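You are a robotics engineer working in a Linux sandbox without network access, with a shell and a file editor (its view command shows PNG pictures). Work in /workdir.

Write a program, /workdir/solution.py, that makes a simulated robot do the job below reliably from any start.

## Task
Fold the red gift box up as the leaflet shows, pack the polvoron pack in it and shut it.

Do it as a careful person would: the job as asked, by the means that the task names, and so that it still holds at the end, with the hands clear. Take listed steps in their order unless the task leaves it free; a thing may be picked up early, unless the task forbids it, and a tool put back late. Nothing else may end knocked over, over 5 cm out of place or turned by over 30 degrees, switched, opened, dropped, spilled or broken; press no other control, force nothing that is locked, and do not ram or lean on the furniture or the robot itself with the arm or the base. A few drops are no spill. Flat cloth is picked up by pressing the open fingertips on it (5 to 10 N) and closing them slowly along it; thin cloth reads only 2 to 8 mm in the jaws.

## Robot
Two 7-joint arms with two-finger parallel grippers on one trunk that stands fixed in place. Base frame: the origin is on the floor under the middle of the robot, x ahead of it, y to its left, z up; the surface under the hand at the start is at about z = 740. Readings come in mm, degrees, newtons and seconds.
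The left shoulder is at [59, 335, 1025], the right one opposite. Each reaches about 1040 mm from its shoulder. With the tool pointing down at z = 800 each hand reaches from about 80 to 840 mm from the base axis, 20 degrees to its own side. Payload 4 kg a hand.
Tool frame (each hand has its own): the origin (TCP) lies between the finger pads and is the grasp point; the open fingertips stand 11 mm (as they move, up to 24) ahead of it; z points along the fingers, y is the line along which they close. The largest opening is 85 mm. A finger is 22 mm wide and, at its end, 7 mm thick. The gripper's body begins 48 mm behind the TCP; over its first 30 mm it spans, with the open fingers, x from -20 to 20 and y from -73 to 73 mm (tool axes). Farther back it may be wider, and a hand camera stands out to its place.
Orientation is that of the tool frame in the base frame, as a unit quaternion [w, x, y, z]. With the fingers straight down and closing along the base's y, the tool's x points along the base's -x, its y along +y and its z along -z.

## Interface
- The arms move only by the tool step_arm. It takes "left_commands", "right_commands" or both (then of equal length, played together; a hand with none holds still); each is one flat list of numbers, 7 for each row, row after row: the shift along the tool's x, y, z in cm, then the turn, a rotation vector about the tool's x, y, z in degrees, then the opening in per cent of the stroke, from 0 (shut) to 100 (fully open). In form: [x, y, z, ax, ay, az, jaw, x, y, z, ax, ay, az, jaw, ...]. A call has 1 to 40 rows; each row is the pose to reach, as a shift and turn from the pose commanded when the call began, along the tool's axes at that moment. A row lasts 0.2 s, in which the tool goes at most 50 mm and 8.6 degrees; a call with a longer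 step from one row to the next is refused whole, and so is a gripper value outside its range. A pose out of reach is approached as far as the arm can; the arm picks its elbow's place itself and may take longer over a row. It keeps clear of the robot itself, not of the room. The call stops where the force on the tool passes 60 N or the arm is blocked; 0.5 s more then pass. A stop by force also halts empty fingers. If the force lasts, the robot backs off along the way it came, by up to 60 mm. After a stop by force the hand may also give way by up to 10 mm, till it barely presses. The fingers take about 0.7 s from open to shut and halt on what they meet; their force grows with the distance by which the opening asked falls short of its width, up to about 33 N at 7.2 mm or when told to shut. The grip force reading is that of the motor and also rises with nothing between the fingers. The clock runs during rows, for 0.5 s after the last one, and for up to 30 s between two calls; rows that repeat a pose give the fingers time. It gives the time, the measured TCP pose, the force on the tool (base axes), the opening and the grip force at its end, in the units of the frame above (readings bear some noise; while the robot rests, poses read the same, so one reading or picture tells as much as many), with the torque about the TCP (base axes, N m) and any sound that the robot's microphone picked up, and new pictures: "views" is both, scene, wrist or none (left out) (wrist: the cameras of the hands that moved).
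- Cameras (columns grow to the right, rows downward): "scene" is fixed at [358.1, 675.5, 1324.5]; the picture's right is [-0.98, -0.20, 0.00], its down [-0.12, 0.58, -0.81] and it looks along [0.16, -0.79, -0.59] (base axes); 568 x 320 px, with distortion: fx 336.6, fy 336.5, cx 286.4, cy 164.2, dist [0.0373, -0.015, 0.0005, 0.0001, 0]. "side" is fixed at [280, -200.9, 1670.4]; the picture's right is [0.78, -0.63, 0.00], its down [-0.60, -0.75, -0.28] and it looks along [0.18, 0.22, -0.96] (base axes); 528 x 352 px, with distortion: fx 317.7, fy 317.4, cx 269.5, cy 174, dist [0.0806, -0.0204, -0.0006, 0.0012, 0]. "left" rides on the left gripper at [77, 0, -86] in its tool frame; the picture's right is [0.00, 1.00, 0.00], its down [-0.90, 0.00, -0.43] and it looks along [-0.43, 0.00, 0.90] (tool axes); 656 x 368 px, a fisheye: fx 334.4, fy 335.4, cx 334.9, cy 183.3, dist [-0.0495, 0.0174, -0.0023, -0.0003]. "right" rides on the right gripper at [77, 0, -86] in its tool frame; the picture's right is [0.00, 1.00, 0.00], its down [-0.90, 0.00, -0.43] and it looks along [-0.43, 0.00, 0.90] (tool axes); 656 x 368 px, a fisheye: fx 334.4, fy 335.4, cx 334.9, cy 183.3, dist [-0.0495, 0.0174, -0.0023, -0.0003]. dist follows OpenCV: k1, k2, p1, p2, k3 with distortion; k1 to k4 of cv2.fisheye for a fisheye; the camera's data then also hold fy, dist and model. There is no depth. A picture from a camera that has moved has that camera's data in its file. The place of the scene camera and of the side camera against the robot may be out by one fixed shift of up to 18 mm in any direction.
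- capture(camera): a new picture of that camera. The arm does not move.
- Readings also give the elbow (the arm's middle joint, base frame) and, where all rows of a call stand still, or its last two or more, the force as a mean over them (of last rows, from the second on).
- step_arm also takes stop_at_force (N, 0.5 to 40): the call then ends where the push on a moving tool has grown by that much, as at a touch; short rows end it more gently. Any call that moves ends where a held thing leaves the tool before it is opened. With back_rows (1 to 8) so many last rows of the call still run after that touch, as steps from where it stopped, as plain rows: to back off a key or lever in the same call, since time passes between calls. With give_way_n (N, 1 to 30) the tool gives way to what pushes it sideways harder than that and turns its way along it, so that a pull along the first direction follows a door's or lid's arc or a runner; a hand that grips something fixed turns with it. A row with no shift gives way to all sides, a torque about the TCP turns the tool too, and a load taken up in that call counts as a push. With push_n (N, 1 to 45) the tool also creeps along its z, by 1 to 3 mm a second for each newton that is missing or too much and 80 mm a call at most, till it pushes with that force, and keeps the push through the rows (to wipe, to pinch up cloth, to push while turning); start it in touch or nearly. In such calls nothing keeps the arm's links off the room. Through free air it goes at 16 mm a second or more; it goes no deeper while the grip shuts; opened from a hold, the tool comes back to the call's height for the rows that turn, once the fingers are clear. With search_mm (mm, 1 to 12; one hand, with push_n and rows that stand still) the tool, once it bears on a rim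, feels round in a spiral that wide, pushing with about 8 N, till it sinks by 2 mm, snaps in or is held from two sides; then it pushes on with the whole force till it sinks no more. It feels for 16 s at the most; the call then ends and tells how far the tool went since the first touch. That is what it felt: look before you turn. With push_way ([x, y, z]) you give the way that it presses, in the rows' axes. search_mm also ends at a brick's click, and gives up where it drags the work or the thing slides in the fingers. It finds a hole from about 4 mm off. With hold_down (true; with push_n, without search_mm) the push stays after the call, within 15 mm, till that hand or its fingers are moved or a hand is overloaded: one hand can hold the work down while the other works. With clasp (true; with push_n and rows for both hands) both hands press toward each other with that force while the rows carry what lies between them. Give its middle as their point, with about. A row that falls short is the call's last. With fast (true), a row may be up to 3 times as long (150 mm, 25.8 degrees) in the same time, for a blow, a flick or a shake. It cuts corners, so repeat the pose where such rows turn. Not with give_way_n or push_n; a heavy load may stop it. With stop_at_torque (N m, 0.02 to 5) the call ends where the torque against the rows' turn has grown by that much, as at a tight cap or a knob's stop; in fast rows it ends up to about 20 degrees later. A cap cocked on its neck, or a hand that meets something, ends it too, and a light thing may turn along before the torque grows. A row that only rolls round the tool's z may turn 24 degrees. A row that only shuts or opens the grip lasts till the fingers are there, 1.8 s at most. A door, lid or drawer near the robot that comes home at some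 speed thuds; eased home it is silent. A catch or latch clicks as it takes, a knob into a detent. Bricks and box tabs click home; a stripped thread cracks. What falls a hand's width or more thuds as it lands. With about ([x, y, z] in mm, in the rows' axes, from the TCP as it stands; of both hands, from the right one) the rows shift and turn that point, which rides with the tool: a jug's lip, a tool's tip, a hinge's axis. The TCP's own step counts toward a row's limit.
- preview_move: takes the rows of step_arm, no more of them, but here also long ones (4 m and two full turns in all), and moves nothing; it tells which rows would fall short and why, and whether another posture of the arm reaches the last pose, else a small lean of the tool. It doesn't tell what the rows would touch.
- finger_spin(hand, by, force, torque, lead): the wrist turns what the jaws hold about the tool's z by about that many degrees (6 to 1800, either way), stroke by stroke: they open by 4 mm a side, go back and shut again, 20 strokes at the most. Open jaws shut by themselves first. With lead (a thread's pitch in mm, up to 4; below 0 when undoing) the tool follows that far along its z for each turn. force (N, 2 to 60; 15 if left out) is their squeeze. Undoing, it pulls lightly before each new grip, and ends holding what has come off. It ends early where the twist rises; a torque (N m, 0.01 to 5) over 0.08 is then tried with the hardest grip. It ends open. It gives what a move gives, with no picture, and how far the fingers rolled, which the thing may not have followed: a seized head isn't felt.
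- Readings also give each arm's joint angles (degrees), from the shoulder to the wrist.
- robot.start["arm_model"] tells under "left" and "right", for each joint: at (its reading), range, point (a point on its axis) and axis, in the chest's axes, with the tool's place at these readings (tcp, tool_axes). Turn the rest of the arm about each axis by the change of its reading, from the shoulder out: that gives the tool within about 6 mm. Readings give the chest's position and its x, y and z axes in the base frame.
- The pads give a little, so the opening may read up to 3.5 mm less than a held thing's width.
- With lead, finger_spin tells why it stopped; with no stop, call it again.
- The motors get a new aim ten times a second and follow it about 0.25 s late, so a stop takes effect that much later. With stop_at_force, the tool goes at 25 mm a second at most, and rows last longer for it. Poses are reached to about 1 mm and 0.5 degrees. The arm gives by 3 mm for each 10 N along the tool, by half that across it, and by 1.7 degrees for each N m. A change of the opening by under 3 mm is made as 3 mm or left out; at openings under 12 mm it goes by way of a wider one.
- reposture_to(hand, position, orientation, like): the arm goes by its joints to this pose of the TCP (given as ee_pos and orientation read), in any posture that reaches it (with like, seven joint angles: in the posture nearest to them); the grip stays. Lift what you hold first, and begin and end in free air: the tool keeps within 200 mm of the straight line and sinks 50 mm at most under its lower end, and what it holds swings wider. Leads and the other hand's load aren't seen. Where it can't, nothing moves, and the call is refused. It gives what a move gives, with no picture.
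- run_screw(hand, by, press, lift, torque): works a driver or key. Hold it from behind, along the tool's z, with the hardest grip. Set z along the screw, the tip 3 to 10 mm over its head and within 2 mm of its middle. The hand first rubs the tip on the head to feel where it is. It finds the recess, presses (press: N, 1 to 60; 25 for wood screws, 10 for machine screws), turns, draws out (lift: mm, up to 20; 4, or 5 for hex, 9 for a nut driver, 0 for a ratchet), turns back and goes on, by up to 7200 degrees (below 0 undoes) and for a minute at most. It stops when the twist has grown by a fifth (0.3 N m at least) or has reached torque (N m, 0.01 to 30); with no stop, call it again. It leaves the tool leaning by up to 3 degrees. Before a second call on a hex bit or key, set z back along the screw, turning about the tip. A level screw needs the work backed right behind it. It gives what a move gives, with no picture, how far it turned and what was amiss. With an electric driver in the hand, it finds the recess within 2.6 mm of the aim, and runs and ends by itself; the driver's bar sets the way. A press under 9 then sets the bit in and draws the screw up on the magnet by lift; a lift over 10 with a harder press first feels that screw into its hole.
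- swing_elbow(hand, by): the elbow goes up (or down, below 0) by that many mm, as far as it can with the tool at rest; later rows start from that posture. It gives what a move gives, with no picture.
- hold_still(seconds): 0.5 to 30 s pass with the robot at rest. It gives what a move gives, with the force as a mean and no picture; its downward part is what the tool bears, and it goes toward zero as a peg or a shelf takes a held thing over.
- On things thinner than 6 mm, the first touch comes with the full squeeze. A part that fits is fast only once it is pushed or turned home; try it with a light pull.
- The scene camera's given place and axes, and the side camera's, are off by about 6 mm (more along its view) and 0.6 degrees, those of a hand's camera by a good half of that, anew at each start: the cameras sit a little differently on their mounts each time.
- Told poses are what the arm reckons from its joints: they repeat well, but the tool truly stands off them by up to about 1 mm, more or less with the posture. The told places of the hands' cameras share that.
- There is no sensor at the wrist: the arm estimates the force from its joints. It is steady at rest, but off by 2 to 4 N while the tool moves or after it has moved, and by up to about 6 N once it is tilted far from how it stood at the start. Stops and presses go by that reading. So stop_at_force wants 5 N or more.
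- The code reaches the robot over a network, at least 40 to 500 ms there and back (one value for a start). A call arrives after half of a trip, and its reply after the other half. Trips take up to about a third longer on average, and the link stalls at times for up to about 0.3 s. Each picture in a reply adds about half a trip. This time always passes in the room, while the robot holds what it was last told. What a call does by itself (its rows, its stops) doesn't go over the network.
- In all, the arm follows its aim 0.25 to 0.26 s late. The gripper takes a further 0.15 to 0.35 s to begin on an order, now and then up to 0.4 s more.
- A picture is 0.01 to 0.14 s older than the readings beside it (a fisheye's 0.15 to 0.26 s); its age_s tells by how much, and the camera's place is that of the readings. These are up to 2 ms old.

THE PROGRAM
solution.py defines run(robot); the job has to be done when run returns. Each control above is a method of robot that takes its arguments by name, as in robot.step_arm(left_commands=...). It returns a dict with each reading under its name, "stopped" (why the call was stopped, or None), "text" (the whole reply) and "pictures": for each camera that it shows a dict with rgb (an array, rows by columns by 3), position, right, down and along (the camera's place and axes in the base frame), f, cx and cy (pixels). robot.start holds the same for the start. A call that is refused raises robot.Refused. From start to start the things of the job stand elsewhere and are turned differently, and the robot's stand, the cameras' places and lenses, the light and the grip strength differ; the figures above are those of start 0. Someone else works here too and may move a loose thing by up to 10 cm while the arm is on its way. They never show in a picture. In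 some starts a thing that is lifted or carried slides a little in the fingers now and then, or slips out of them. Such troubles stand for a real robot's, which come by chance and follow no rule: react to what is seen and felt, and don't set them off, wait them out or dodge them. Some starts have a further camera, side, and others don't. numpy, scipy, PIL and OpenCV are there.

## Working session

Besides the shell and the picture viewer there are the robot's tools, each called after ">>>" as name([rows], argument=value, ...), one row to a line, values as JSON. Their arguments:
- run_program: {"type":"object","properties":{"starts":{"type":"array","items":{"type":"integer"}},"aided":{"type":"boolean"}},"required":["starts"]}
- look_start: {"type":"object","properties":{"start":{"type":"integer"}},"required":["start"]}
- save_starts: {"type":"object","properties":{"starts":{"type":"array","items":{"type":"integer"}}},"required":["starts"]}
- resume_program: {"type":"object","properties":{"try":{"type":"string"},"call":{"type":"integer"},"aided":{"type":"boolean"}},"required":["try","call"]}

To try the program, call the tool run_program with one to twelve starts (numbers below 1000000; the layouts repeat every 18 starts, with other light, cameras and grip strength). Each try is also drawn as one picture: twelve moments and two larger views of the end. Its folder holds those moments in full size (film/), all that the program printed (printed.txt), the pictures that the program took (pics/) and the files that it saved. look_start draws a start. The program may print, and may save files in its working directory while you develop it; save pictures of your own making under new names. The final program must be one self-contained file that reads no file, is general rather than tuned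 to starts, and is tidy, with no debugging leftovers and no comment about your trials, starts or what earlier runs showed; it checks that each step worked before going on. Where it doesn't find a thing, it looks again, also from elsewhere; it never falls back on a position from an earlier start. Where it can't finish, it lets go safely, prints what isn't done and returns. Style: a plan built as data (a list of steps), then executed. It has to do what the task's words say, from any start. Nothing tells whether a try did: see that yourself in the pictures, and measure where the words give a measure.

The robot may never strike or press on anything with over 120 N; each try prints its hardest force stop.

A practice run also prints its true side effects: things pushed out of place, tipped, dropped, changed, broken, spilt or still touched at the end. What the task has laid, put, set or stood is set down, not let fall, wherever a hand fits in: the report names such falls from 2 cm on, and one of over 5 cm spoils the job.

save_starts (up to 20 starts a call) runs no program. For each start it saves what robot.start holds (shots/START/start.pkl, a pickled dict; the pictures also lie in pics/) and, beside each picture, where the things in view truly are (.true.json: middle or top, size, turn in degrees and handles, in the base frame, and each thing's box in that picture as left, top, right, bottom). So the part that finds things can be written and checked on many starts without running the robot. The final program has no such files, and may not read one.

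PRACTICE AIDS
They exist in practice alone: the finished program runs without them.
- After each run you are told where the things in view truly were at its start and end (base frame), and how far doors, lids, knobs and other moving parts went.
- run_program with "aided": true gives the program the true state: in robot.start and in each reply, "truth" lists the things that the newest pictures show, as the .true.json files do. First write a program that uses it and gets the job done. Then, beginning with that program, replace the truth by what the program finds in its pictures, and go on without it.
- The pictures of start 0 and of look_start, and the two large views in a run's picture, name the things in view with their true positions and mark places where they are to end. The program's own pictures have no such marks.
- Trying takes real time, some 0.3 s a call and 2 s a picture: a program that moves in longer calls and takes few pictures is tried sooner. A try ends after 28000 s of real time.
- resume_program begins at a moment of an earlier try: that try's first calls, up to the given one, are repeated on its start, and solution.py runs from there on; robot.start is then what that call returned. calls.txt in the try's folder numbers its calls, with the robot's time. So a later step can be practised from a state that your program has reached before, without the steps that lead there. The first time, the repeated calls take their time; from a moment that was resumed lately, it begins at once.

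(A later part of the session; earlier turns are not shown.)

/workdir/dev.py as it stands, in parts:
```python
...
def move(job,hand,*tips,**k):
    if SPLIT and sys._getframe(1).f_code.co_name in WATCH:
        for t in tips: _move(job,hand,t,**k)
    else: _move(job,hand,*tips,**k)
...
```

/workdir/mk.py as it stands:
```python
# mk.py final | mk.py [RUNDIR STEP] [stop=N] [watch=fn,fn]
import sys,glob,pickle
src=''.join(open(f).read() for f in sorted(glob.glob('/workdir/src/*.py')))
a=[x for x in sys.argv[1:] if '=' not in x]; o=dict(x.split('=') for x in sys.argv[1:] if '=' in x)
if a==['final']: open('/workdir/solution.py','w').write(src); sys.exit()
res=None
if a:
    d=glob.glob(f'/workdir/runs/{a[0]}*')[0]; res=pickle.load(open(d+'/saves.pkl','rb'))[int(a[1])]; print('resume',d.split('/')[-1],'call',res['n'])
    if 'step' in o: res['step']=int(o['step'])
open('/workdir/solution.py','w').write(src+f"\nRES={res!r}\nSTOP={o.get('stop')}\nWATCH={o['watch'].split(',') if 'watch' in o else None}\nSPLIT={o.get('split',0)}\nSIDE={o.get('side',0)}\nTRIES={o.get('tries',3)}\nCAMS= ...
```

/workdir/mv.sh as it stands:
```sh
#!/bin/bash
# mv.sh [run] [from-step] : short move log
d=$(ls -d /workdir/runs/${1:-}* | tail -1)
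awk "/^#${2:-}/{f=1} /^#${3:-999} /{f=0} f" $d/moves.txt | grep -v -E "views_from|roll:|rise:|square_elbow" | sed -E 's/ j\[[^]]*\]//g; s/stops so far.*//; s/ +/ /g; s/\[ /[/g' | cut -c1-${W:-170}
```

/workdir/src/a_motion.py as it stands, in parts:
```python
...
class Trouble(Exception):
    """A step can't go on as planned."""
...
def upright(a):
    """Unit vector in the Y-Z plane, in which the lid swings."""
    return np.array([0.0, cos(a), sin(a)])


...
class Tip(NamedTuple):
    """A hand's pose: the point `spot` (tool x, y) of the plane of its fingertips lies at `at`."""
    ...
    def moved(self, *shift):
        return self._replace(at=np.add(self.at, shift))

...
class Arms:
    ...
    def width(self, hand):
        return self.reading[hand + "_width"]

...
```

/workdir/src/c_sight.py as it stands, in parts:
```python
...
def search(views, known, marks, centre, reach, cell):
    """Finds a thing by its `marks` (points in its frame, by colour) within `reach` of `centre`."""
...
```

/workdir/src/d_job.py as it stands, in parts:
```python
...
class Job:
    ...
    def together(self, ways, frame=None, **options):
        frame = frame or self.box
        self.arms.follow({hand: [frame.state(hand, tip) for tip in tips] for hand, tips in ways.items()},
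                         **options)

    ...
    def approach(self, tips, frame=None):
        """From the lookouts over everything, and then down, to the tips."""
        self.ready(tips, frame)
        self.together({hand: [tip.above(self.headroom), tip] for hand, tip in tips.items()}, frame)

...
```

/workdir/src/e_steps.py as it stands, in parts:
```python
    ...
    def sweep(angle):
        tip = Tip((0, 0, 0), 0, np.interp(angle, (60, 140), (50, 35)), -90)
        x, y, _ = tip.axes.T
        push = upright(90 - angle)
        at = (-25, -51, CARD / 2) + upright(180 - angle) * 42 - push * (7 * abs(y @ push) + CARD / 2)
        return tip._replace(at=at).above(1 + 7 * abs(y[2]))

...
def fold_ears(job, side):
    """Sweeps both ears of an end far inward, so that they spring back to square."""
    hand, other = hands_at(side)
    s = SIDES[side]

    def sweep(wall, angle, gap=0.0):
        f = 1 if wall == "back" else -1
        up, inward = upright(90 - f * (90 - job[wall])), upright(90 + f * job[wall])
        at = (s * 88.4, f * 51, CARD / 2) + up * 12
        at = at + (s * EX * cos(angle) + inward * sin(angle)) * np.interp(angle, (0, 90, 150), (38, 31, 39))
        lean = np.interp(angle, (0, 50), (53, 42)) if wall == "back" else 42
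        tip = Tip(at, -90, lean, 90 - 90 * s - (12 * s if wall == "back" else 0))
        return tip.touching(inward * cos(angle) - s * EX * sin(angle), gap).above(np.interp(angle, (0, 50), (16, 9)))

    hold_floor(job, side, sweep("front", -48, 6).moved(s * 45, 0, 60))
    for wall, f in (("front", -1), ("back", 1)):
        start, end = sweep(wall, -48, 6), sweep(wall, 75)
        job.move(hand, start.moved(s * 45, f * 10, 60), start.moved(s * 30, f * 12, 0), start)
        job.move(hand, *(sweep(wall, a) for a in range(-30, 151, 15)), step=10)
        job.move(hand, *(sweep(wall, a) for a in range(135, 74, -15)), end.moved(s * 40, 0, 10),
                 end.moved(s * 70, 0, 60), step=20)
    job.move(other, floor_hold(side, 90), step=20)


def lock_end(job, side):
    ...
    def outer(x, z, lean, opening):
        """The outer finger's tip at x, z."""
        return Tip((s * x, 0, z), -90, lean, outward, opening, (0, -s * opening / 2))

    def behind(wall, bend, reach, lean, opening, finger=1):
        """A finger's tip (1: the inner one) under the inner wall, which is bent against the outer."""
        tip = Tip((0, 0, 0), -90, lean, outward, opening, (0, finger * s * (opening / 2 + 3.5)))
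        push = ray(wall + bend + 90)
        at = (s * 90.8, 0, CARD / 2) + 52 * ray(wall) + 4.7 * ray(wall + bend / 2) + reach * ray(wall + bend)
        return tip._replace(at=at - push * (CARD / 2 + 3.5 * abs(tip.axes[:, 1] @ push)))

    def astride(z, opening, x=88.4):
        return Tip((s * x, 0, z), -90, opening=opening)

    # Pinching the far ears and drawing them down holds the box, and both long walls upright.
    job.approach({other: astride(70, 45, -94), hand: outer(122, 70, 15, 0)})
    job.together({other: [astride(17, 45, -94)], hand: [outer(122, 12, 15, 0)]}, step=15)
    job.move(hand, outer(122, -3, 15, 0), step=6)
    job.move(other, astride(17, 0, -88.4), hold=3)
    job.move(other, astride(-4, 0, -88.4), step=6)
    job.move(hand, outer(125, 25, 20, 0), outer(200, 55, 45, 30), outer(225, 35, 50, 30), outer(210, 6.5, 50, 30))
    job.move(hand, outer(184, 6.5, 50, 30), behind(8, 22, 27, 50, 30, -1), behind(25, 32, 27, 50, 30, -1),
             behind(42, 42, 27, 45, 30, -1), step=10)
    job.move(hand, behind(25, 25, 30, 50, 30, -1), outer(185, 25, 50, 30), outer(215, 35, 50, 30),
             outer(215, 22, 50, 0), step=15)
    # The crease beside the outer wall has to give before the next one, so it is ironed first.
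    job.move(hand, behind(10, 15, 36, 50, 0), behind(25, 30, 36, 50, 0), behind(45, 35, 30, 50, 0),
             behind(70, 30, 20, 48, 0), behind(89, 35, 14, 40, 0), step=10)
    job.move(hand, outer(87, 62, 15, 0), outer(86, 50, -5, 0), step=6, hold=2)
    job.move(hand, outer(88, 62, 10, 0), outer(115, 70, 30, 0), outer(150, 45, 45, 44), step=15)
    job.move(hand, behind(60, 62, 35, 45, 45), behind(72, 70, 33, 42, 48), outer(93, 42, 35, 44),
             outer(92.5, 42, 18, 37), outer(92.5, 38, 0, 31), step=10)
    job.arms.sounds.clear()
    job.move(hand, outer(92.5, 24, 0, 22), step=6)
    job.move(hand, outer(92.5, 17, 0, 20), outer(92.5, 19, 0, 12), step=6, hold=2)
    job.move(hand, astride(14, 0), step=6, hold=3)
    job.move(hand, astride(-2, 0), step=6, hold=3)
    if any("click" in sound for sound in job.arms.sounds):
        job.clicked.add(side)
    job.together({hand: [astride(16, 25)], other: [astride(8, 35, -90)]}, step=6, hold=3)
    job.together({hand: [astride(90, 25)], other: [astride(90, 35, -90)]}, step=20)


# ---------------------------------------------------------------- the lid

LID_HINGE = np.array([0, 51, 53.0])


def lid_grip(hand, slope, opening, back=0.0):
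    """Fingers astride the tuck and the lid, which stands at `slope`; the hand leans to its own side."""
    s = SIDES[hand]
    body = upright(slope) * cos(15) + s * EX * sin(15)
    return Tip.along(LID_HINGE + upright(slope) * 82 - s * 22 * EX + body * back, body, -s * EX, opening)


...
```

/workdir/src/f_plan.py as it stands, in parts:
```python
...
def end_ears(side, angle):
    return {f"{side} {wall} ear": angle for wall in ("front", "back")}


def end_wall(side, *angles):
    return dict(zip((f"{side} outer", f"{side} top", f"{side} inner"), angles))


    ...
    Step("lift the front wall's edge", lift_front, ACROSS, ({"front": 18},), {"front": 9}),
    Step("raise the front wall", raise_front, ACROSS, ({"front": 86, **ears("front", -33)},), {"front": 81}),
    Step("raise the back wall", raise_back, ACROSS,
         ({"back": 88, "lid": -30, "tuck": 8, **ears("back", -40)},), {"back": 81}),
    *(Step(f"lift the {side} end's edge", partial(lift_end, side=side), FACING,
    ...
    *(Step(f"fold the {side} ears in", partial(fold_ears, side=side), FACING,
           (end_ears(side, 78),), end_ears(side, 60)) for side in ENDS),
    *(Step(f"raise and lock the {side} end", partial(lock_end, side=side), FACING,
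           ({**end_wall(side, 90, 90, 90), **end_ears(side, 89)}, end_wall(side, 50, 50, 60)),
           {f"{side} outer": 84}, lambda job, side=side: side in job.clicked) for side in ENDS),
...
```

>>> resume_program(try="036_start14", call=251, aided=true)

```text
start 14: the program ran to its end; ended at 512 s after 43 calls; force stops 1, the hardest at 60 N; side effects: none; picture: runs/039_start14/film.png
truly, at the start (base frame, mm): red gift box middle [349.0, 288.0, 741.0], turned -88.0 degrees; polvoron pack middle [380.0, -75.0, 753.0], turned -90.0 degrees; red gift box inside top [353.0, 288.0, 742.0], turned -88.0 degrees; red gift box right inner wall middle [356.0, 115.0, 741.0], turned to -0.0 degrees (shut 90.0, open 0.0); red gift box right wall top middle [355.0, 143.0, 741.0], turned to -0.0 degrees (shut 90.0, open 0.0); red gift box left inner wall middle [342.0, 461.0, 741.0], turned to -0.0 degrees (shut 90.0, open 0.0); red gift box left lid wing middle [499.0, 396.0, 741.0], turned to 0.0 degrees (shut 90.0, open 0.0); red gift box left back ear middle [420.0, 401.0, 741.0], turned to 0.0 degrees (shut 90.0, open 0.0); red gift box right outer wall middle [354.0, 171.0, 741.0], turned to -0.0 degrees (shut 90.0, open 0.0); red gift box left wall top middle [343.0, 433.0, 741.0], turned to -0.0 degrees (shut 90.0, open 0.0); red gift box right back ear middle [429.0, 181.0, 741.0], turned to 0.0 degrees (shut 90.0, open 0.0); red gift box right front ear middle [278.0, 175.0, 741.0], turned to -0.0 degrees (shut 90.0, open 0.0); red gift box left outer wall middle [344.0, 405.0, 741.0], turned to -0.0 degrees (shut 90.0, open 0.0); red gift box right lid wing middle [508.0, 193.0, 741.0], turned to 0.0 degrees (shut 90.0,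 open 0.0); red gift box left front ear middle [269.0, 395.0, 741.0], turned to -0.0 degrees (shut 90.0, open 0.0); red gift box lid middle [502.0, 294.0, 741.0], turned to -0.0 degrees (shut 90.0, open 0.0)
truly, at the end (base frame, mm): red gift box middle [406.0, 128.0, 741.0], turned -89.0 degrees; polvoron pack middle [451.0, -300.0, 753.0], turned -179.0 degrees; red gift box inside top [410.0, 128.0, 742.0], turned -89.0 degrees; red gift box right lid wing middle [481.0, 28.0, 839.0], turned to 0.2 degrees (shut 90.0, open 0.0); red gift box left lid wing middle [478.0, 231.0, 839.0], turned to 0.2 degrees (shut 90.0, open 0.0); red gift box tuck flap middle [509.0, 130.0, 904.0], turned to 4.5 degrees (shut 90.0, open 0.0); red gift box lid middle [479.0, 129.0, 838.0], turned to -27.0 degrees (shut 90.0, open 0.0); red gift box right front ear middle [375.0, 33.0, 767.0], turned to 71.7 degrees (shut 90.0, open 0.0); red gift box right inner wall middle [408.0, -38.0, 761.0], turned to 8.0 degrees (shut 90.0, open 0.0); red gift box right back ear middle [437.0, 34.0, 765.0], turned to 73.0 degrees (shut 90.0, open 0.0); red gift box left front ear middle [373.0, 222.0, 767.0], turned to 75.3 degrees (shut 90.0, open 0.0); red gift box left back ear middle [434.0, 222.0, 765.0], turned to 76.5 degrees (shut 90.0, open 0.0); red gift box right wall top middle [408.0, -16.0, 743.0], turned to 31.9 degrees (shut 90.0, open 0.0); red gift box right outer wall middle [408.0, 11.0, 741.0], turned to 0.7 degrees (shut 90.0, open 0.0); red gift box left inner wall middle [404.0, 300.0, 749.0], turned to 3.5 degrees (shut 90.0, open 0.0); red gift box left wall top middle [404.0, 274.0, 742.0], turned to 12.0 degrees (shut 90.0, open 0.0)
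truly, parts that move: red gift box right inner wall turns from 90 (shut) to 0 (open) degrees: -0 at the start, -0 to 8 on the way, 8 at the end; red gift box right wall top turns from 90 (shut) to 0 (open) degrees: -0 at the start, -0 to 32 on the way, 31.9 at the end; red gift box left inner wall turns from 90 (shut) to 0 (open) degrees: -0 at the start, -0 to 3.5 on the way, 3.5 at the end; red gift box left lid wing turns from 90 (shut) to 0 (open) degrees: 0 at the start, 0 to 0.2 on the way, 0.2 at the end; red gift box left back ear turns from 90 (shut) to 0 (open) degrees: 0 at the start, 0 to 89.8 on the way, 76.5 at the end; red gift box right outer wall turns from 90 (shut) to 0 (open) degrees: -0 at the start, -0.3 to 0.8 on the way, 0.7 at the end; red gift box left wall top turns from 90 (shut) to 0 (open) degrees: -0 at the start, -0 to 12 on the way, 12 at the end; red gift box right back ear turns from 90 (shut) to 0 (open) degrees: 0 at the start, 0 to 77.1 on the way, 73 at the end
#13 raise and lock the right end n251 t0
  ! 283 t501 lock_end:1032 R[88.7  1.6 29.3] F[ 3 -1  4] w0.0 g0 j[ 31  47 -27  92  28  48 110] stopped in row 4 (right hand): the force on the tool passed its limit at 60 N (the reading stops so far: 1, the hardest at 60 N
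Trouble while trying to raise and lock the right end: stopped in row 4 (right hand): the force on the tool passed its limit at 60 N (the readings are from after the stop); the commanded pose is now the measured one
  look n294 ok=True sh0.70 box 406,129,-89 err [ 0.5  0.9 -0.4] LT=-1(12) LI=13(4) LBE=86(76) RO=-2(1) RT=17(32) RI=25(8) RFE=82(72) RBE=90(73)
NOT DONE raise and lock the right end
```

```bash
cd /workdir && ./mv.sh | sed -E 's/ (li|tu|LW|RW)=-?[0-9]+//g'
```

```text
#13 raise and lock the right end
254 t467 approach:569 L[-93.6 -0.4 69.7] F[0 1 0] w44.4 g0 R[122.2 -0. 69.7] F[2 3 0] w0.0 g30 
255 t468 lock_end:1012 L[-93.8 -0.4 16.9] F[0 1 1] w44.4 g0 R[122. -0. 11.4] F[0 1 1] w0.0 g30 
 LFE=75 LBE=76 RT=9 RFE=74 RBE=77 RI=7 LT=12 LI=4 ba=83 box 406 133 -90 0
257 t470 lock_end:1013 R[121.7 0.5 1.6] F[2 2 10] w0.0 g30 
 RT=9 LBE=76 LFE=75 RI=7 RFE=74 RBE=77 LT=12 LI=4 ba=83 fr=79 box 406 133 -90 0
259 t472 lock_end:1014 L[-88.6 0.6 17.6] F[0 1 0] w2.0 g31 
 RT=9 LBE=88 LFE=88 RI=7 RFE=74 RBE=77 LT=12 LI=4 ba=83 fr=79 box 406 133 -90 0
261 t473 lock_end:1015 L[-87.3 1.1 7.4] F[-1 -3 26] w2.0 g31 
 LBE=90 RT=9 LFE=90 RFE=74 RBE=77 RI=7 LT=12 LI=4 ba=92 fr=91 box 405 133 -90 0
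263 t476 lock_end:1016 R[201.1 -0. 18.1] F[0 1 0] w29.6 g0 
 LBE=90 LFE=90 RI=7 LT=12 RT=9 LI=4 ba=92 fr=92 RFE=74 RBE=77 box 406 133 -90 0
265 t479 lock_end:1017 R[125.1 0.2 80.1] F[0 1 1] w29.6 g0 
 LBE=90 LFE=90 LO=2 LT=12 RI=7 LI=4 RFE=74 RBE=77 RT=32 ba=92 box 406 133 -90 0
267 t482 lock_end:1019 R[215.5 -0.4 21.8] F[1 3 0] w0.0 g30 
 LBE=90 LFE=90 LO=2 LT=12 RI=6 LI=4 RT=23 ba=92 fr=92 RFE=74 box 406 133 -90 0
269 t486 lock_end:1022 R[87.5 -0.1 68. ] F[2 2 -1] w0.0 g29 
 LBE=90 LFE=90 LO=2 LT=12 RFE=74 RBE=77 LI=4 RI=8 RT=32 ba=92 box 406 134 -90 0
271 t489 lock_end:1024 R[86. -0.3 50.4] F[3 0 -1] w0.0 g29 
 LBE=90 LFE=90 LO=2 RFE=74 RBE=77 LT=12 LI=4 RT=32 RI=8 ba=92 box 406 134 -90 0
273 t491 lock_end:1025 R[135.1 0.3 60.5] F[0 2 0] w44.0 g0 
 LBE=90 LFE=90 LO=2 RI=8 LT=12 RT=32 RFE=74 RBE=77 LI=4 ba=92 box 406 134 -90 0
275 t495 lock_end:1026 R[77.2 0. 38.6] F[3 1 1] w31.3 g0 
 LBE=90 LFE=90 LO=2 RFE=74 RBE=77 LT=12 LI=4 RT=32 fr=92 RI=8 ba=92 box 406 134 -90 0
277 t496 lock_end:1029 R[78.8 0.8 29.9] F[2 0 9] w22.4 g0 
 LBE=90 LFE=90 LO=2 RFE=74 RBE=77 LT=12 RT=32 LI=4 RI=8 fr=92 ba=92 box 406 134 -90 0
279 t498 lock_end:1030 R[83. 1.1 29.5] F[2 -1 18] w12.4 g0 
 LBE=90 LFE=90 LO=2 RFE=74 RBE=77 LT=12 RT=32 LI=4 RI=8 fr=92 box 406 134 -90 0
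281 t499 lock_end:1031 R[90.1 1.2 28.9] F[9 -2 30] w0.0 g28 
 LBE=90 LFE=90 LO=2 RFE=74 RBE=77 LT=12 RT=32 RI=8 LI=4 ba=92 box 406 134 -90 0
283 t501 lock_end:1032 R[88.7 1.6 29.3] F[3 -1 4] w0.0 g0 stopped in row 4 (right hand): the force on the tool passed its limit at 60 N (the readings are from after the s
 LBE=90 LFE=90 RFE=74 RBE=75 LT=12 RT=32 RI=8 LI=4 ba=92 box 406 135 -89 0
285 t502 withdraw:637 L[-87.8 2. 5. ] F[1 -1 -1] w16.0 g0 
286 t504 withdraw:637 L[-88.2 1.3 75.3] F[0 -1 -1] w16.0 g0 
287 t506 withdraw:637 R[89.2 2.6 29.4] F[1 -2 1] w13.9 g0 
288 t508 withdraw:637 R[89.1 1.2 98.2] F[0 0 -2] w13.9 g0 
```

```bash
cd /workdir
python3 - <<'E'
s=open('src/e_steps.py').read()
s=s.replace("(12 * s if wall == \"back\" else 0))","(s * np.interp(angle, (120, 170), (12, 20)) if wall == \"back\" else 0))")
s=s.replace("for a in range(-30, 151, 15)), step=10)\n        job.move(hand, *(sweep(wall, a) for a in range(135, 74, -15))","for a in (*range(-30, 166, 15), 174)), step=10)\n        job.move(hand, *(sweep(wall, a) for a in range(150, 74, -15))")
open('src/e_steps.py','w').write(s)
s=open('src/f_plan.py').read()
s=s.replace("end_ears(side, 78),), end_ears(side, 60)","end_ears(side, 88),), end_ears(side, 70)")
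open('src/f_plan.py','w').write(s)
E
python3 mk.py 036_start14 11 stop=15 watch=lock_end,fold_ears tries=1 side=1
```

```text
resume 036_start14 call 214
```

>>> resume_program(try="036_start14", call=214, aided=true)

```text
start 14: the program ran to its end; ended at 526 s after 102 calls; force stops 0; side effects: gift box right side is still touched; gift box right inner is still touched; picture: runs/040_start14/film.png
truly, at the start (base frame, mm): red gift box middle [349.0, 288.0, 741.0], turned -88.0 degrees; polvoron pack middle [380.0, -75.0, 753.0], turned -90.0 degrees; red gift box inside top [353.0, 288.0, 742.0], turned -88.0 degrees; red gift box right inner wall middle [356.0, 115.0, 741.0], turned to -0.0 degrees (shut 90.0, open 0.0); red gift box right wall top middle [355.0, 143.0, 741.0], turned to -0.0 degrees (shut 90.0, open 0.0); red gift box left inner wall middle [342.0, 461.0, 741.0], turned to -0.0 degrees (shut 90.0, open 0.0); red gift box left lid wing middle [499.0, 396.0, 741.0], turned to 0.0 degrees (shut 90.0, open 0.0); red gift box left back ear middle [420.0, 401.0, 741.0], turned to 0.0 degrees (shut 90.0, open 0.0); red gift box right outer wall middle [354.0, 171.0, 741.0], turned to -0.0 degrees (shut 90.0, open 0.0); red gift box left wall top middle [343.0, 433.0, 741.0], turned to -0.0 degrees (shut 90.0, open 0.0); red gift box right back ear middle [429.0, 181.0, 741.0], turned to 0.0 degrees (shut 90.0, open 0.0); red gift box right front ear middle [278.0, 175.0, 741.0], turned to -0.0 degrees (shut 90.0, open 0.0); red gift box left outer wall middle [344.0, 405.0, 741.0], turned to -0.0 degrees (shut 90.0, open 0.0); red gift box right lid wing middle [508.0, 193.0, 741.0], turned to 0.0 degrees (shut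 90.0, open 0.0); red gift box left front ear middle [269.0, 395.0, 741.0], turned to -0.0 degrees (shut 90.0, open 0.0); red gift box lid middle [502.0, 294.0, 741.0], turned to -0.0 degrees (shut 90.0, open 0.0)
truly, at the end (base frame, mm): red gift box middle [492.0, -76.0, 975.0], turned 90.0 degrees; polvoron pack middle [451.0, -300.0, 753.0], turned -179.0 degrees; red gift box inside top [489.0, -76.0, 972.0], turned 90.0 degrees; red gift box right front ear middle [488.0, 13.0, 1016.0], turned to 89.5 degrees (shut 90.0, open 0.0); red gift box right wall top middle [448.0, 12.0, 1005.0], turned to 64.0 degrees (shut 90.0, open 0.0); red gift box right outer wall middle [470.0, 15.0, 990.0], turned to 90.0 degrees (shut 90.0, open 0.0); red gift box right back ear middle [452.0, 13.0, 964.0], turned to 89.5 degrees (shut 90.0, open 0.0); red gift box front wall middle [502.0, -76.0, 1034.0], turned to 83.5 degrees (shut 90.0, open 0.0); red gift box right lid wing middle [366.0, 25.0, 958.0], turned to 0.2 degrees (shut 90.0, open 0.0); red gift box back wall middle [441.0, -76.0, 945.0], turned to 83.8 degrees (shut 90.0, open 0.0); red gift box lid middle [368.0, -77.0, 958.0], turned to -26.9 degrees (shut 90.0, open 0.0); red gift box left front ear middle [489.0, -165.0, 1016.0], turned to 88.1 degrees (shut 90.0, open 0.0); red gift box left back ear middle [453.0, -165.0, 964.0], turned to 88.7 degrees (shut 90.0, open 0.0); red gift box tuck flap middle [295.0, -77.0, 962.0], turned to 4.5 degrees (shut 90.0, open 0.0); red gift box left outer wall middle [493.0, -193.0, 975.0], turned to -1.1 degrees (shut 90.0, open 0.0); red gift box left lid wing middle [367.0, -178.0, 959.0], turned to 0.2 degrees (shut 90.0, open 0.0)
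truly, parts that move: red gift box right inner wall turns from 90 (shut) to 0 (open) degrees: -0 at the start, -0.1 to 116 on the way, 116 at the end; red gift box right wall top turns from 90 (shut) to 0 (open) degrees: -0 at the start, -0 to 79 on the way, 64 at the end; red gift box left inner wall turns from 90 (shut) to 0 (open) degrees: -0 at the start, -0.1 to 17 on the way, 3.8 at the end; red gift box left lid wing turns from 90 (shut) to 0 (open) degrees: 0 at the start, 0 to 0.3 on the way, 0.2 at the end; red gift box left back ear turns from 90 (shut) to 0 (open) degrees: 0 at the start, -81.9 to 172 on the way, 88.7 at the end; red gift box right outer wall turns from 90 (shut) to 0 (open) degrees: -0 at the start, -0.1 to 90.1 on the way, 90 at the end; red gift box left wall top turns from 90 (shut) to 0 (open) degrees: -0 at the start, -0 to 34.4 on the way, 12.2 at the end; red gift box right back ear turns from 90 (shut) to 0 (open) degrees: 0 at the start, -81.9 to 172 on the way, 89.5 at the end
#11 fold the right ears in n214 t0
  look n240 ok=True sh0.95 box 407,133,-90 err [ 0.9 -0.4  0.2] LT=0(12) LI=15(4) RT=1(9) RFE=91(88) RBE=98(89)
#12 fold the left ears in n240 t409
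  look n267 ok=True sh0.95 box 406,133,-90 err [0.4 0.1 0.1] LT=-0(12) LI=14(4) LFE=88(89) LBE=97(89) RT=1(9) RBE=98(89)
#13 raise and lock the right end n267 t462
  look n310 ok=False sh0.02 box 406,133,-90 err [35.4 61.1  0.1] fr=80(84) ba=73(84) LT=-0(12) LI=14(4) LBE=97(89) RO=-0(90) RT=1(65) RI=13(115) RFE=91(90) RBE=98(90)
  look n316 ok=False sh0.03 box 406,133,-90 err [ -85.6  209.1 -179.9] fr=80(84) ba=73(84) LBE=97(89) RO=-0(90) RT=1(64) RI=13(116) RFE=91(90) RBE=98(90)
Trouble while checking: the box can't be made out
NOT DONE raise and lock the right end
```

```bash
cd /workdir && ./mv.sh | sed -E 's/ (tu|LW|RW)=-?[0-9]+//g; s/ box .*//' | awk '/^ /{n=split($0,a," "); asort(a); s=""; for(i=1;i<=n;i++) s=s" "a[i]; print "   "s; next} {print}' 2>/dev/null || ./mv.sh
```

```text
#11 fold the right ears in
217 t375 approach:569 L[-9.5 -12.7 93.1] F[3 2 -1] w0.0 g28 R[148.7 -96.1 75.6] F[1 1 1] w0.0 g30 
218 t376 hold_floor:960 L[-9.2 -12.1 13.2] F[1 2 -1] w0.0 g28 
219 t378 hold_floor:961 L[-9.9 -12.1 5.6] F[0 -2 20] w0.0 g27 
220 t379 fold_ears:981 R[103.4 -94.8 15.9] F[3 1 0] w0.0 g30 
    LBE=-42 LFE=-34 LT=12 RBE=-42 RFE=-34 RI=7 RT=9 ba=83 fr=85 li=-28
222 t385 fold_ears:982 R[50.7 -35.7 12.3] F[1 3 1] w0.0 g29 
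    LBE=-42 LFE=-34 LT=12 RBE=-42 RFE=171 RI=7 RT=9 ba=83 fr=82 li=-28
224 t388 fold_ears:983 R[173. -29.3 69.7] F[2 2 -1] w0.0 g30 
    LBE=-42 LFE=-34 LT=12 RBE=-42 RFE=88 RI=7 RT=9 ba=83 fr=82 li=-28
226 t390 fold_ears:981 R[105. 94.8 16.5] F[2 3 -1] w0.0 g29 
    LBE=-42 LFE=-34 LT=12 RBE=-33 RFE=88 RI=7 RT=9 ba=86 fr=82 li=-28
228 t395 fold_ears:982 R[47.7 34.8 11.6] F[3 1 2] w0.0 g27 
    LBE=-42 LFE=-34 LT=12 RBE=172 RFE=88 RI=7 RT=9 ba=83 fr=82 li=-28
230 t398 fold_ears:983 R[173.5 32. 72.8] F[-1 3 -2] w0.0 g29 
    LBE=-41 LFE=-34 LT=12 RBE=89 RFE=88 RI=7 RT=9 ba=83 fr=82 li=-28
232 t400 fold_ears:985 L[-10.1 -11.8 93.8] F[2 1 0] w0.0 g28 
    LBE=-41 LFE=-34 RBE=89 RFE=88 RI=7 RT=9 ba=83 fr=82 li=-28
#12 fold the left ears in
244 t428 approach:569 L[-147.8 -95.7 75.9] F[2 1 -2] w0.0 g28 R[10.1 -12.6 93.5] F[1 2 2] w0.0 g30 
245 t429 hold_floor:960 R[9.7 -11.9 13.7] F[1 1 0] w0.0 g29 
246 t430 hold_floor:961 R[9.5 -11.4 4.8] F[3 -1 14] w0.0 g27 
247 t432 fold_ears:981 L[-103.6 -96.2 16.6] F[3 0 -1] w0.0 g28 
    LBE=-41 LFE=-34 LI=4 LT=12 RBE=89 RFE=88 RT=9 ba=83 fr=82 li=-28
249 t437 fold_ears:982 L[-49.8 -36.3 13.5] F[3 2 0] w0.0 g28 
    LBE=-41 LFE=172 LI=4 LT=12 RBE=89 RFE=88 RT=9 ba=83 fr=76 li=-27
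251 t440 fold_ears:983 L[-173. -29.9 71.2] F[3 1 0] w0.0 g28 
    LBE=-41 LFE=89 LI=4 LT=12 RBE=89 RFE=88 RT=9 ba=83 fr=76 li=-27
253 t443 fold_ears:981 L[-105.3 94.8 16.5] F[2 2 -2] w0.0 g28 
    LBE=-32 LFE=89 LI=4 LT=12 RBE=89 RFE=88 RT=9 ba=86 fr=76 li=-28
255 t448 fold_ears:982 L[-47.6 36.4 12.2] F[4 0 -1] w0.0 g28 
    LBE=172 LFE=89 LI=4 LT=12 RBE=89 RFE=88 RT=9 ba=72 fr=76 li=-27
257 t451 fold_ears:983 L[-173.8 31.1 73.6] F[3 3 -2] w0.0 g28 
    LBE=89 LFE=89 LI=4 LT=12 RBE=89 RFE=88 RT=9 ba=72 fr=76 li=-27
259 t453 fold_ears:985 R[10. -12.5 93.5] F[1 1 -1] w0.0 g30 
    LBE=89 LFE=89 LI=4 LT=12 RBE=89 RFE=88 ba=72 fr=76 li=-27
#13 raise and lock the right end
270 t472 approach:569 L[-93.8 -0.6 69.9] F[0 1 -2] w44.9 g0 R[122.6 -0.1 69.7] F[2 1 0] w0.0 g30 
271 t473 lock_end:1012 L[-93.9 -0.2 17. ] F[0 0 -1] w44.4 g0 R[122.3 0.3 11.9] F[1 2 -1] w0.0 g30 
    LBE=89 LFE=89 LI=4 LT=12 RBE=89 RFE=88 RI=7 RT=9 ba=72 fr=76
273 t474 lock_end:1013 R[121.8 -0. 2. ] F[5 0 11] w0.0 g30 
    LBE=89 LFE=89 LI=4 LT=12 RBE=89 RFE=88 RI=7 RT=9 ba=72 fr=76
275 t476 lock_end:1014 L[-88. 0.4 18.1] F[1 -1 0] w2.0 g31 
    LBE=89 LFE=89 LI=4 LT=12 RBE=89 RFE=88 RI=7 RT=9 ba=72 fr=76
277 t478 lock_end:1015 L[-87.3 0.4 4.4] F[0 -5 20] w2.0 g31 
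    LBE=90 LFE=90 LI=4 LT=12 RBE=89 RFE=88 RI=7 RT=9 ba=88 fr=92
279 t480 lock_end:1016 R[200.6 -0.5 18.2] F[0 3 1] w29.6 g0 
    LBE=90 LFE=90 LI=4 LT=12 RBE=89 RFE=88 RI=7 RT=9 ba=88 fr=92
281 t483 lock_end:1017 R[125.2 0.3 79.3] F[2 2 -2] w29.6 g0 
    LBE=90 LFE=90 LI=4 LT=12 RBE=89 RFE=88 RI=16 RO=44 RT=20 ba=88 fr=92
283 t486 lock_end:1019 R[215.5 -0.4 21.7] F[1 2 0] w0.0 g30 
    LBE=90 LFE=90 LI=4 LT=12 RFE=88 RI=9 RO=18 RT=10 ba=89 fr=92 li=-27
285 t492 lock_end:1022 R[87. -0.3 67.2] F[1 2 0] w0.0 g30 
    LBE=90 LFE=90 LI=4 LT=12 RBE=90 RFE=89 RI=13 RO=90 RT=16 ba=89 fr=92
287 t494 lock_end:1024 R[85.2 0.1 54.3] F[4 0 8] w0.0 g26 
    LBE=90 LFE=90 LI=4 LT=12 RBE=89 RFE=90 RI=14 RO=89 RT=79 ba=89 fr=92
289 t497 lock_end:1025 R[134.6 0.1 60.1] F[3 3 0] w44.0 g0 
    LBE=90 LFE=90 LI=4 LT=12 RBE=89 RFE=90 RI=9 RO=53 RT=41 ba=89 fr=92
291 t501 lock_end:1026 R[76.5 0.2 40.5] F[3 0 1] w30.4 g1 
    LBE=90 LFE=90 LI=4 LT=12 RBE=90 RFE=90 RI=47 RO=90 RT=73 ba=89 fr=92
293 t502 lock_end:1029 R[82.1 0.2 24.8] F[-1 0 2] w22.4 g1 
    LBE=90 LFE=90 LI=4 LT=12 RBE=90 RFE=90 RI=80 RO=90 RT=73 ba=89 fr=92
295 t504 lock_end:1030 R[87. -0.4 18.9] F[0 0 0] w10.4 g1 
    LBE=90 LFE=90 LI=4 LT=12 RBE=90 RFE=90 RI=103 RO=90 RT=71 ba=89 fr=92
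297 t505 lock_end:1031 R[88.8 0.3 16.6] F[2 0 6] w6.5 g37 
    LBE=90 LFE=90 LI=4 LT=12 RBE=90 RFE=90 RI=109 RO=90 RT=72 ba=89 fr=92
299 t507 lock_end:1032 R[88.7 0.4 16.5] F[9 -6 36] w6.5 g37 
    LBE=90 LFE=90 LI=4 LT=12 RBE=90 RFE=90 RI=108 RO=90 RT=72 ba=89 fr=92
301 t509 lock_end:1035 L[-89.5 -0.4 8. ] F[1 -1 0] w35.5 g0 R[88.7 -0.1 16.3] F[0 0 -2] w25.2 g0 
    LBE=89 LFE=89 LI=4 LO=1 LT=12 RBE=89 RFE=89 RI=94 RO=88 RT=61 ba=89 fr=86
303 t511 lock_end:1036 L[-90.2 -0.3 90.3] F[0 -3 0] w35.5 g0 R[88.1 -0.3 90.3] F[0 0 -1] w25.2 g1 
    LBE=89 LFE=88 LI=4 LO=2 LT=12 RBE=89 RFE=89 RI=92 RO=88 RT=58 ba=85 fr=85
```

```bash
cd /workdir && for d in runs/036_start1 runs/036_start5 runs/036_start14; do echo $d; grep -E "w(1\.|2\.)[0-9] g" $d/moves.txt | sed -E 's/ j\[[^]]*\]//g' | cut -c1-110 | awk 'NR%4==1' | head -4; done; grep -h -B2 -A3 click runs/02[4-7]*/printed.txt | cut -c1-140 | head -30; python3 - <<'E'
import pickle,glob
for d in sorted(glob.glob('/workdir/shots/*'))[:1]:
    S=pickle.load(open(d+'/start.pkl','rb')); print(S.keys()); print(S['text'][:1500])
E
```

```text
runs/036_start1
128 t247 raise_back:915 R[-24.2 -52.6  25.8] F[-1  1  1] w2.1 g15  
144 t271 raise_back:930 L[  1.5 -41.3  77.5] F[ 5 -8 29] w2.8 g16  
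runs/036_start5
139 t286 raise_back:915 R[-25.2 -50.9  26.5] F[1 1 2] w2.0 g31  
153 t312 raise_back:929 L[  1.  -33.8  91. ] F[ 1 -4 30] w2.8 g31  
173 t346 slide_box:762 R[-25.  -50.9  28.7] F[ 0 -1  4] w2.0 g31  
runs/036_start14
137 t241 raise_back:915 R[-25.  -52.5  26. ] F[ 2 -2  0] w2.0 g31  
153 t262 raise_back:930 L[  2.7 -38.7  78.9] F[ 2 -5 29] w2.4 g31  
172 t291 slide_box:763 R[-64.4 127.9  28.4] F[ 2 -1 -2] w2.0 g30  
shut t195.1 R[88.5 -0.1 16.7] F[0 0 7] w6 j7 104  
   T: B=83 F=83 LBe=-41 LFe=-33 RBe=90 RFe=90 Ri=107 Ro=90 Rt=73 box [393.0, 154.0, 741.0] yaw -91.0 tilt 0 lid=-30
press t197.3 R[88.2  0.5 12.5] F[ 7 -5 29] w6 j7 104  heard: click
   T: B=87 F=87 LBe=-41 LFe=-33 RBe=90 RFe=90 Ri=88 Ro=90 Rt=93 box [393.0, 154.0, 741.0] yaw -91.0 tilt 0 lid=-30
open t199.5 R[88.6 -0.7 16. ] F[ 1  0 -1] w25 j7 104  
   T: B=88 F=88 LBe=-41 LFe=-33 RBe=89 RFe=89 Ri=89 Ro=89 Rt=91 box [393.0, 154.0, 741.0] yaw -91.0 tilt 0 lid=-30
dict_keys(['stopped', 'text', 'clock', 'left_ee_pos', 'left_orientation', 'left_contact_force', 'left_moment', 'left_width', 'left_grasp_force', 'left_joint angles', 'left_elbow', 'right_ee_pos', 'right_orientation', 'right_contact_force', 'right_moment', 'right_width', 'right_grasp_force', 'right_joint angles', 'right_elbow', 'chest position', 'chest axes', 'pictures', 'arm_model'])
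clock: 0.0
left_ee_pos: [506.7, 195.9, 1046.2]
left_orientation: [0.001, 0.0, 1.0, 0.0]
left_contact_force: [0.0, 0.0, 0.0]
left_moment: [0.0, 0.0, 0.0]
left_width: 85.3
left_grasp_force: 0.0
left_joint angles: [-5.8, 26.0, -35.8, 77.9, 15.1, 80.7, 150.4]
left_elbow: [239.9, 355.0, 1405.0]
right_ee_pos: [494.4, -225.3, 1066.6]
right_orientation: [0.0, 0.0, 1.0, 0.001]
right_contact_force: [0.0, 0.0, 0.0]
right_moment: [0.0, 0.0, 0.0]
right_width: 85.3
right_grasp_force: 0.0
right_joint angles: [-24.0, 31.1, -64.2, 78.4, 27.7, 87.2, 141.9]
right_elbow: [251.0, -423.9, 1388.1]
chest position: [0.0, -0.0, 1024.7]
chest axes: [[1.0, 0.0004, 0.0], [-0.0004, 1.0, 0.0], [0.0, 0.0, 1.0]]
```

```bash
cd /workdir && python3 - <<'E'
s=open('src/e_steps.py').read()
s=s.replace("""        tip = Tip(at, -90, lean, 90 - 90 * s - (s * np.interp(angle, (120, 170), (12, 20)) if wall == "back" else 0))
""","""        away = np.interp(angle, (120, 170), (12, 20) if wall == "back" else (0, -10))
        tip = Tip(at, -90, lean, 90 - 90 * s - s * away)
""")
s=s.replace("(*range(-30, 166, 15), 174)","(*range(-30, 151, 15), 168)")
old=s[s.index("    # Pinching the far ears"):s.index("# ---------------------------------------------------------------- the lid")]
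new='''    # Pinching the far ears and drawing them down holds the box, and both long walls upright.
    brace = Tip((s * 55, 0, 0), -90, 15, outward)
    job.approach({other: astride(70, 40, -90), hand: brace.moved(0, 0, 70)})
    job.together({other: [astride(17, 40, -90)], hand: [brace.moved(0, 0, 12)]}, step=15)
    job.move(hand, brace.moved(0, 0, -4), step=6)
    job.move(other, astride(17, 0, -88.4), hold=3)
    if job.arms.width(other) < 0.5:
        raise Trouble("the jaws missed the far ears")
    job.move(other, astride(6 if other in job.clicked else -4, 0, -88.4), step=6)
    job.move(hand, brace.moved(0, 0, 100), outer(180, 105, 45, 0))
    if job[f"{side} outer"] < 12:
        job.move(hand, outer(225, 45, 50, 30), outer(210, 6.5, 50, 30))
        job.move(hand, outer(184, 6.5, 50, 30), behind(8, 22, 27, 50, 30, -1), behind(25, 32, 27, 50, 30, -1),
                 behind(42, 42, 27, 45, 30, -1), step=10)
        job.move(hand, behind(25, 25, 30, 50, 30, -1), outer(185, 25, 50, 30), outer(215, 35, 50, 30), step=15)
    # The crease beside the outer wall has to give before the next one, so it is ironed first.
    if job[f"{side} outer"] < 35:
        job.move(hand, outer(215, 35, 50, 0), outer(215, 22, 50, 0), step=20)
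        job.move(hand, behind(10, 15, 36, 50, 0), behind(25, 30, 36, 50, 0), behind(45, 35, 30, 50, 0),
                 behind(70, 30, 20, 48, 0), behind(89, 35, 14, 40, 0), outer(87, 62, 15, 0), step=10)
    else:
        job.move(hand, outer(180, 25, 45, 0), step=20)
        job.move(hand, outer(130, 22, 45, 0), outer(104, 42, 35, 0), outer(97, 53, 25, 0), outer(92, 55, 15, 0), step=10)
    job.move(hand, outer(86, 49, -5, 0), step=6, hold=2)
    job.move(hand, outer(88, 62, 10, 0), outer(115, 70, 30, 0), outer(150, 45, 45, 44), step=15)
    job.move(hand, behind(60, 62, 35, 45, 45), behind(72, 70, 33, 42, 48), outer(93, 42, 35, 44),
             outer(92.5, 42, 18, 37), outer(92.5, 38, 0, 31), step=10)
    job.arms.sounds.clear()
    job.move(hand, outer(92.5, 24, 0, 22), outer(92.5, 17, 0, 20), outer(92.5, 19, 0, 12), step=6, hold=2)
    job.move(hand, astride(15, 0), step=6, hold=3)
    job.move(hand, astride(-9, 0), step=4, hold=3)
    if any("click" in sound for sound in job.arms.sounds):
        job.clicked.add(side)
    job.move(hand, astride(12, 30), step=6, hold=3)
    job.move(hand, astride(100, 30), step=20)
    job.move(other, astride(10, 35, -89), step=6, hold=3)
    job.move(other, astride(90, 35, -89), step=20)


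'''
s=s.replace(old,new)
open('src/e_steps.py','w').write(s)
s=open('src/f_plan.py').read()
s=s.replace("end_wall(side, 50, 50, 60))","end_wall(side, 53, 40, 55))")
s=s.replace('{"front": 81}','{"front": 78}').replace('{"back": 81}','{"back": 78}')
open('src/f_plan.py','w').write(s)
E
cat > mv.py <<'E'
#!/usr/bin/env python3
# mv.py [run] [from] [to] [keys]: short move log
import sys,glob,re
a=sys.argv[1:]+['']*4
d=sorted(glob.glob(f'/workdir/runs/{a[0]}*'))[-1]; lo=int(a[1] or 0); hi=int(a[2] or 99); keys=a[3].split(',') if a[3] else None; on=False; out=''
for l in open(d+'/moves.txt'):
    l=l.rstrip()
    if l[0]=='#': on=lo<=int(l[1:].split()[0])<hi
    if not on or re.search('views_from|roll:|rise:|square_elbow',l): continue
    if l[0]==' ':
        T=dict(x.split('=') for x in l.split(' box')[0].split()); out+='  | '+' '.join(f'{k}={T[k]}' for k in (keys or sorted(T)) if k in T)+' b'+l.split(' box')[1]
    else: out+='\n'+re.sub(r' +',' ',re.sub(r' j\[[^]]*\]|stops so far.*| t\d+| [a-z_]+(?=:\d)','',l)).replace('[ ','[')[:190]
print(out)
E
chmod +x mv.py; rm mv.sh; python3 mk.py 036_start1/ 11 stop=15 watch=lock_end,fold_ears tries=1 side=1
```

```text
Traceback (most recent call last):
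  File "/workdir/mk.py", line 8, in <module>
    d=glob.glob(f'/workdir/runs/{a[0]}*')[0]; res=pickle.load(open(d+'/saves.pkl','rb'))[int(a[1])]; print('resume',d.split('/')[-1],'call',res['n'])
                                                              ~~~~^^^^^^^^^^^^^^^^^^^^^
FileNotFoundError: [Errno 2] No such file or directory: '/workdir/runs/036_start1/film/saves.pkl'
```

```bash
cd /workdir && sed -i "s|d=glob.glob(f'/workdir/runs/{a\[0\]}\*')\[0\]|d=sorted(glob.glob(f'/workdir/runs/{a[0]}*'))[0]|" mk.py && python3 mk.py 036_start1 11 stop=15 watch=lock_end,fold_ears tries=1 side=1
```

```text
resume 036_start1 call 205
```

>>> resume_program(try="036_start1", call=205, aided=true)

```text
start 1: the program ran to its end; ended at 566 s after 102 calls; force stops 0; side effects: none; picture: runs/041_start1/film.png
truly, at the start (base frame, mm): red gift box middle [486.0, 151.0, 741.0], turned 4.0 degrees; polvoron pack middle [469.0, -187.0, 753.0], turned -91.0 degrees; red gift box inside top [486.0, 155.0, 742.0], turned 4.0 degrees; red gift box back wall middle [481.0, 228.0, 741.0], turned to -0.0 degrees (shut 90.0, open 0.0); red gift box lid middle [476.0, 304.0, 741.0], turned to -0.0 degrees (shut 90.0, open 0.0); red gift box right lid wing middle [578.0, 312.0, 741.0], turned to 0.0 degrees (shut 90.0, open 0.0); red gift box left lid wing middle [375.0, 299.0, 741.0], turned to 0.0 degrees (shut 90.0, open 0.0); red gift box right back ear middle [591.0, 233.0, 741.0], turned to 0.0 degrees (shut 90.0, open 0.0); red gift box left back ear middle [371.0, 219.0, 741.0], turned to 0.0 degrees (shut 90.0, open 0.0); red gift box tuck flap middle [472.0, 376.0, 741.0], turned to -0.0 degrees (shut 90.0, open 0.0); red gift box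 right outer wall middle [603.0, 158.0, 741.0], turned to -0.0 degrees (shut 90.0, open 0.0); red gift box left outer wall middle [369.0, 144.0, 741.0], turned to -0.0 degrees (shut 90.0, open 0.0); red gift box right wall top middle [631.0, 160.0, 741.0], turned to -0.0 degrees (shut 90.0, open 0.0); red gift box left wall top middle [341.0, 142.0, 741.0], turned to -0.0 degrees (shut 90.0, open 0.0); red gift box front wall middle [491.0, 74.0, 741.0], turned to 0.0 degrees (shut 90.0, open 0.0); red gift box right inner wall middle [659.0, 162.0, 741.0], turned to -0.0 degrees (shut 90.0, open 0.0)
truly, at the end (base frame, mm): red gift box middle [404.0, 128.0, 741.0], turned -89.0 degrees; polvoron pack middle [450.0, -300.0, 753.0], turned 180.0 degrees; red gift box inside top [408.0, 128.0, 742.0], turned -89.0 degrees; red gift box left lid wing middle [473.0, 230.0, 840.0], turned to 0.2 degrees (shut 90.0, open 0.0); red gift box right lid wing middle [475.0, 27.0, 840.0], turned to 0.2 degrees (shut 90.0, open 0.0); red gift box tuck flap middle [501.0, 129.0, 906.0], turned to 1.5 degrees (shut 90.0, open 0.0); red gift box right wall top middle [405.0, 39.0, 793.0], turned to 87.8 degrees (shut 90.0, open 0.0); red gift box lid middle [473.0, 128.0, 839.0], turned to -24.6 degrees (shut 90.0, open 0.0); red gift box right outer wall middle [405.0, 37.0, 767.0], turned to 89.5 degrees (shut 90.0, open 0.0); red gift box right inner wall middle [405.0, 42.0, 768.0], turned to 91.4 degrees (shut 90.0, open 0.0); red gift box left front ear middle [374.0, 217.0, 765.0], turned to 87.5 degrees (shut 90.0, open 0.0); red gift box left back ear middle [431.0, 217.0, 765.0], turned to 87.5 degrees (shut 90.0, open 0.0); red gift box left inner wall middle [402.0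, 299.0, 749.0], turned to 4.9 degrees (shut 90.0, open 0.0); red gift box left wall top middle [402.0, 273.0, 742.0], turned to 12.2 degrees (shut 90.0, open 0.0); red gift box left outer wall middle [403.0, 245.0, 741.0], turned to -0.0 degrees (shut 90.0, open 0.0); red gift box front wall middle [354.0, 127.0, 767.0], turned to 91.2 degrees (shut 90.0, open 0.0)
truly, parts that move: red gift box back wall turns from 90 (shut) to 0 (open) degrees: -0 at the start, -0 to 168.4 on the way, 91.5 at the end; red gift box lid turns from 90 (shut) to 0 (open) degrees: -0 at the start, -52.4 to 14.7 on the way, -24.6 at the end; red gift box right lid wing turns from 90 (shut) to 0 (open) degrees: 0 at the start, 0 to 0.2 on the way, 0.2 at the end; red gift box left lid wing turns from 90 (shut) to 0 (open) degrees: 0 at the start, 0 to 0.3 on the way, 0.2 at the end; red gift box right back ear turns from 90 (shut) to 0 (open) degrees: 0 at the start, -81.9 to 167.1 on the way, 89.5 at the end; red gift box left back ear turns from 90 (shut) to 0 (open) degrees: 0 at the start, -81.9 to 166.4 on the way, 87.5 at the end; red gift box tuck flap turns from 90 (shut) to 0 (open) degrees: -0 at the start, -19.9 to 42.9 on the way, 1.5 at the end; red gift box right outer wall turns from 90 (shut) to 0 (open) degrees: -0 at the start, -0.1 to 90.5 on the way, 89.5 at the end
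#11 fold the right ears in n205 t0
  look n231 ok=True sh0.97 box 404,127,-89 err [ 0.2 -0.3 -0.1] LT=-0(12) LI=17(5) RT=1(12) RI=14(4) RFE=83(87) RBE=94(88)
#12 fold the left ears in n231 t436
  look n258 ok=True sh0.98 box 404,127,-89 err [-0.1 -0.9 -0.1] LT=-0(12) LI=17(5) LFE=88(87) LBE=93(87) RT=0(12) RI=14(4) RBE=94(88)
#13 raise and lock the right end n258 t496
  look n307 ok=True sh0.97 box 404,127,-89 err [ 0.1 -1.2  0. ] LT=-1(12) LI=17(5) RO=91(90) RT=89(88) RI=90(91) RFE=78(90) RBE=72(90)
NOT DONE raise and lock the right end
```

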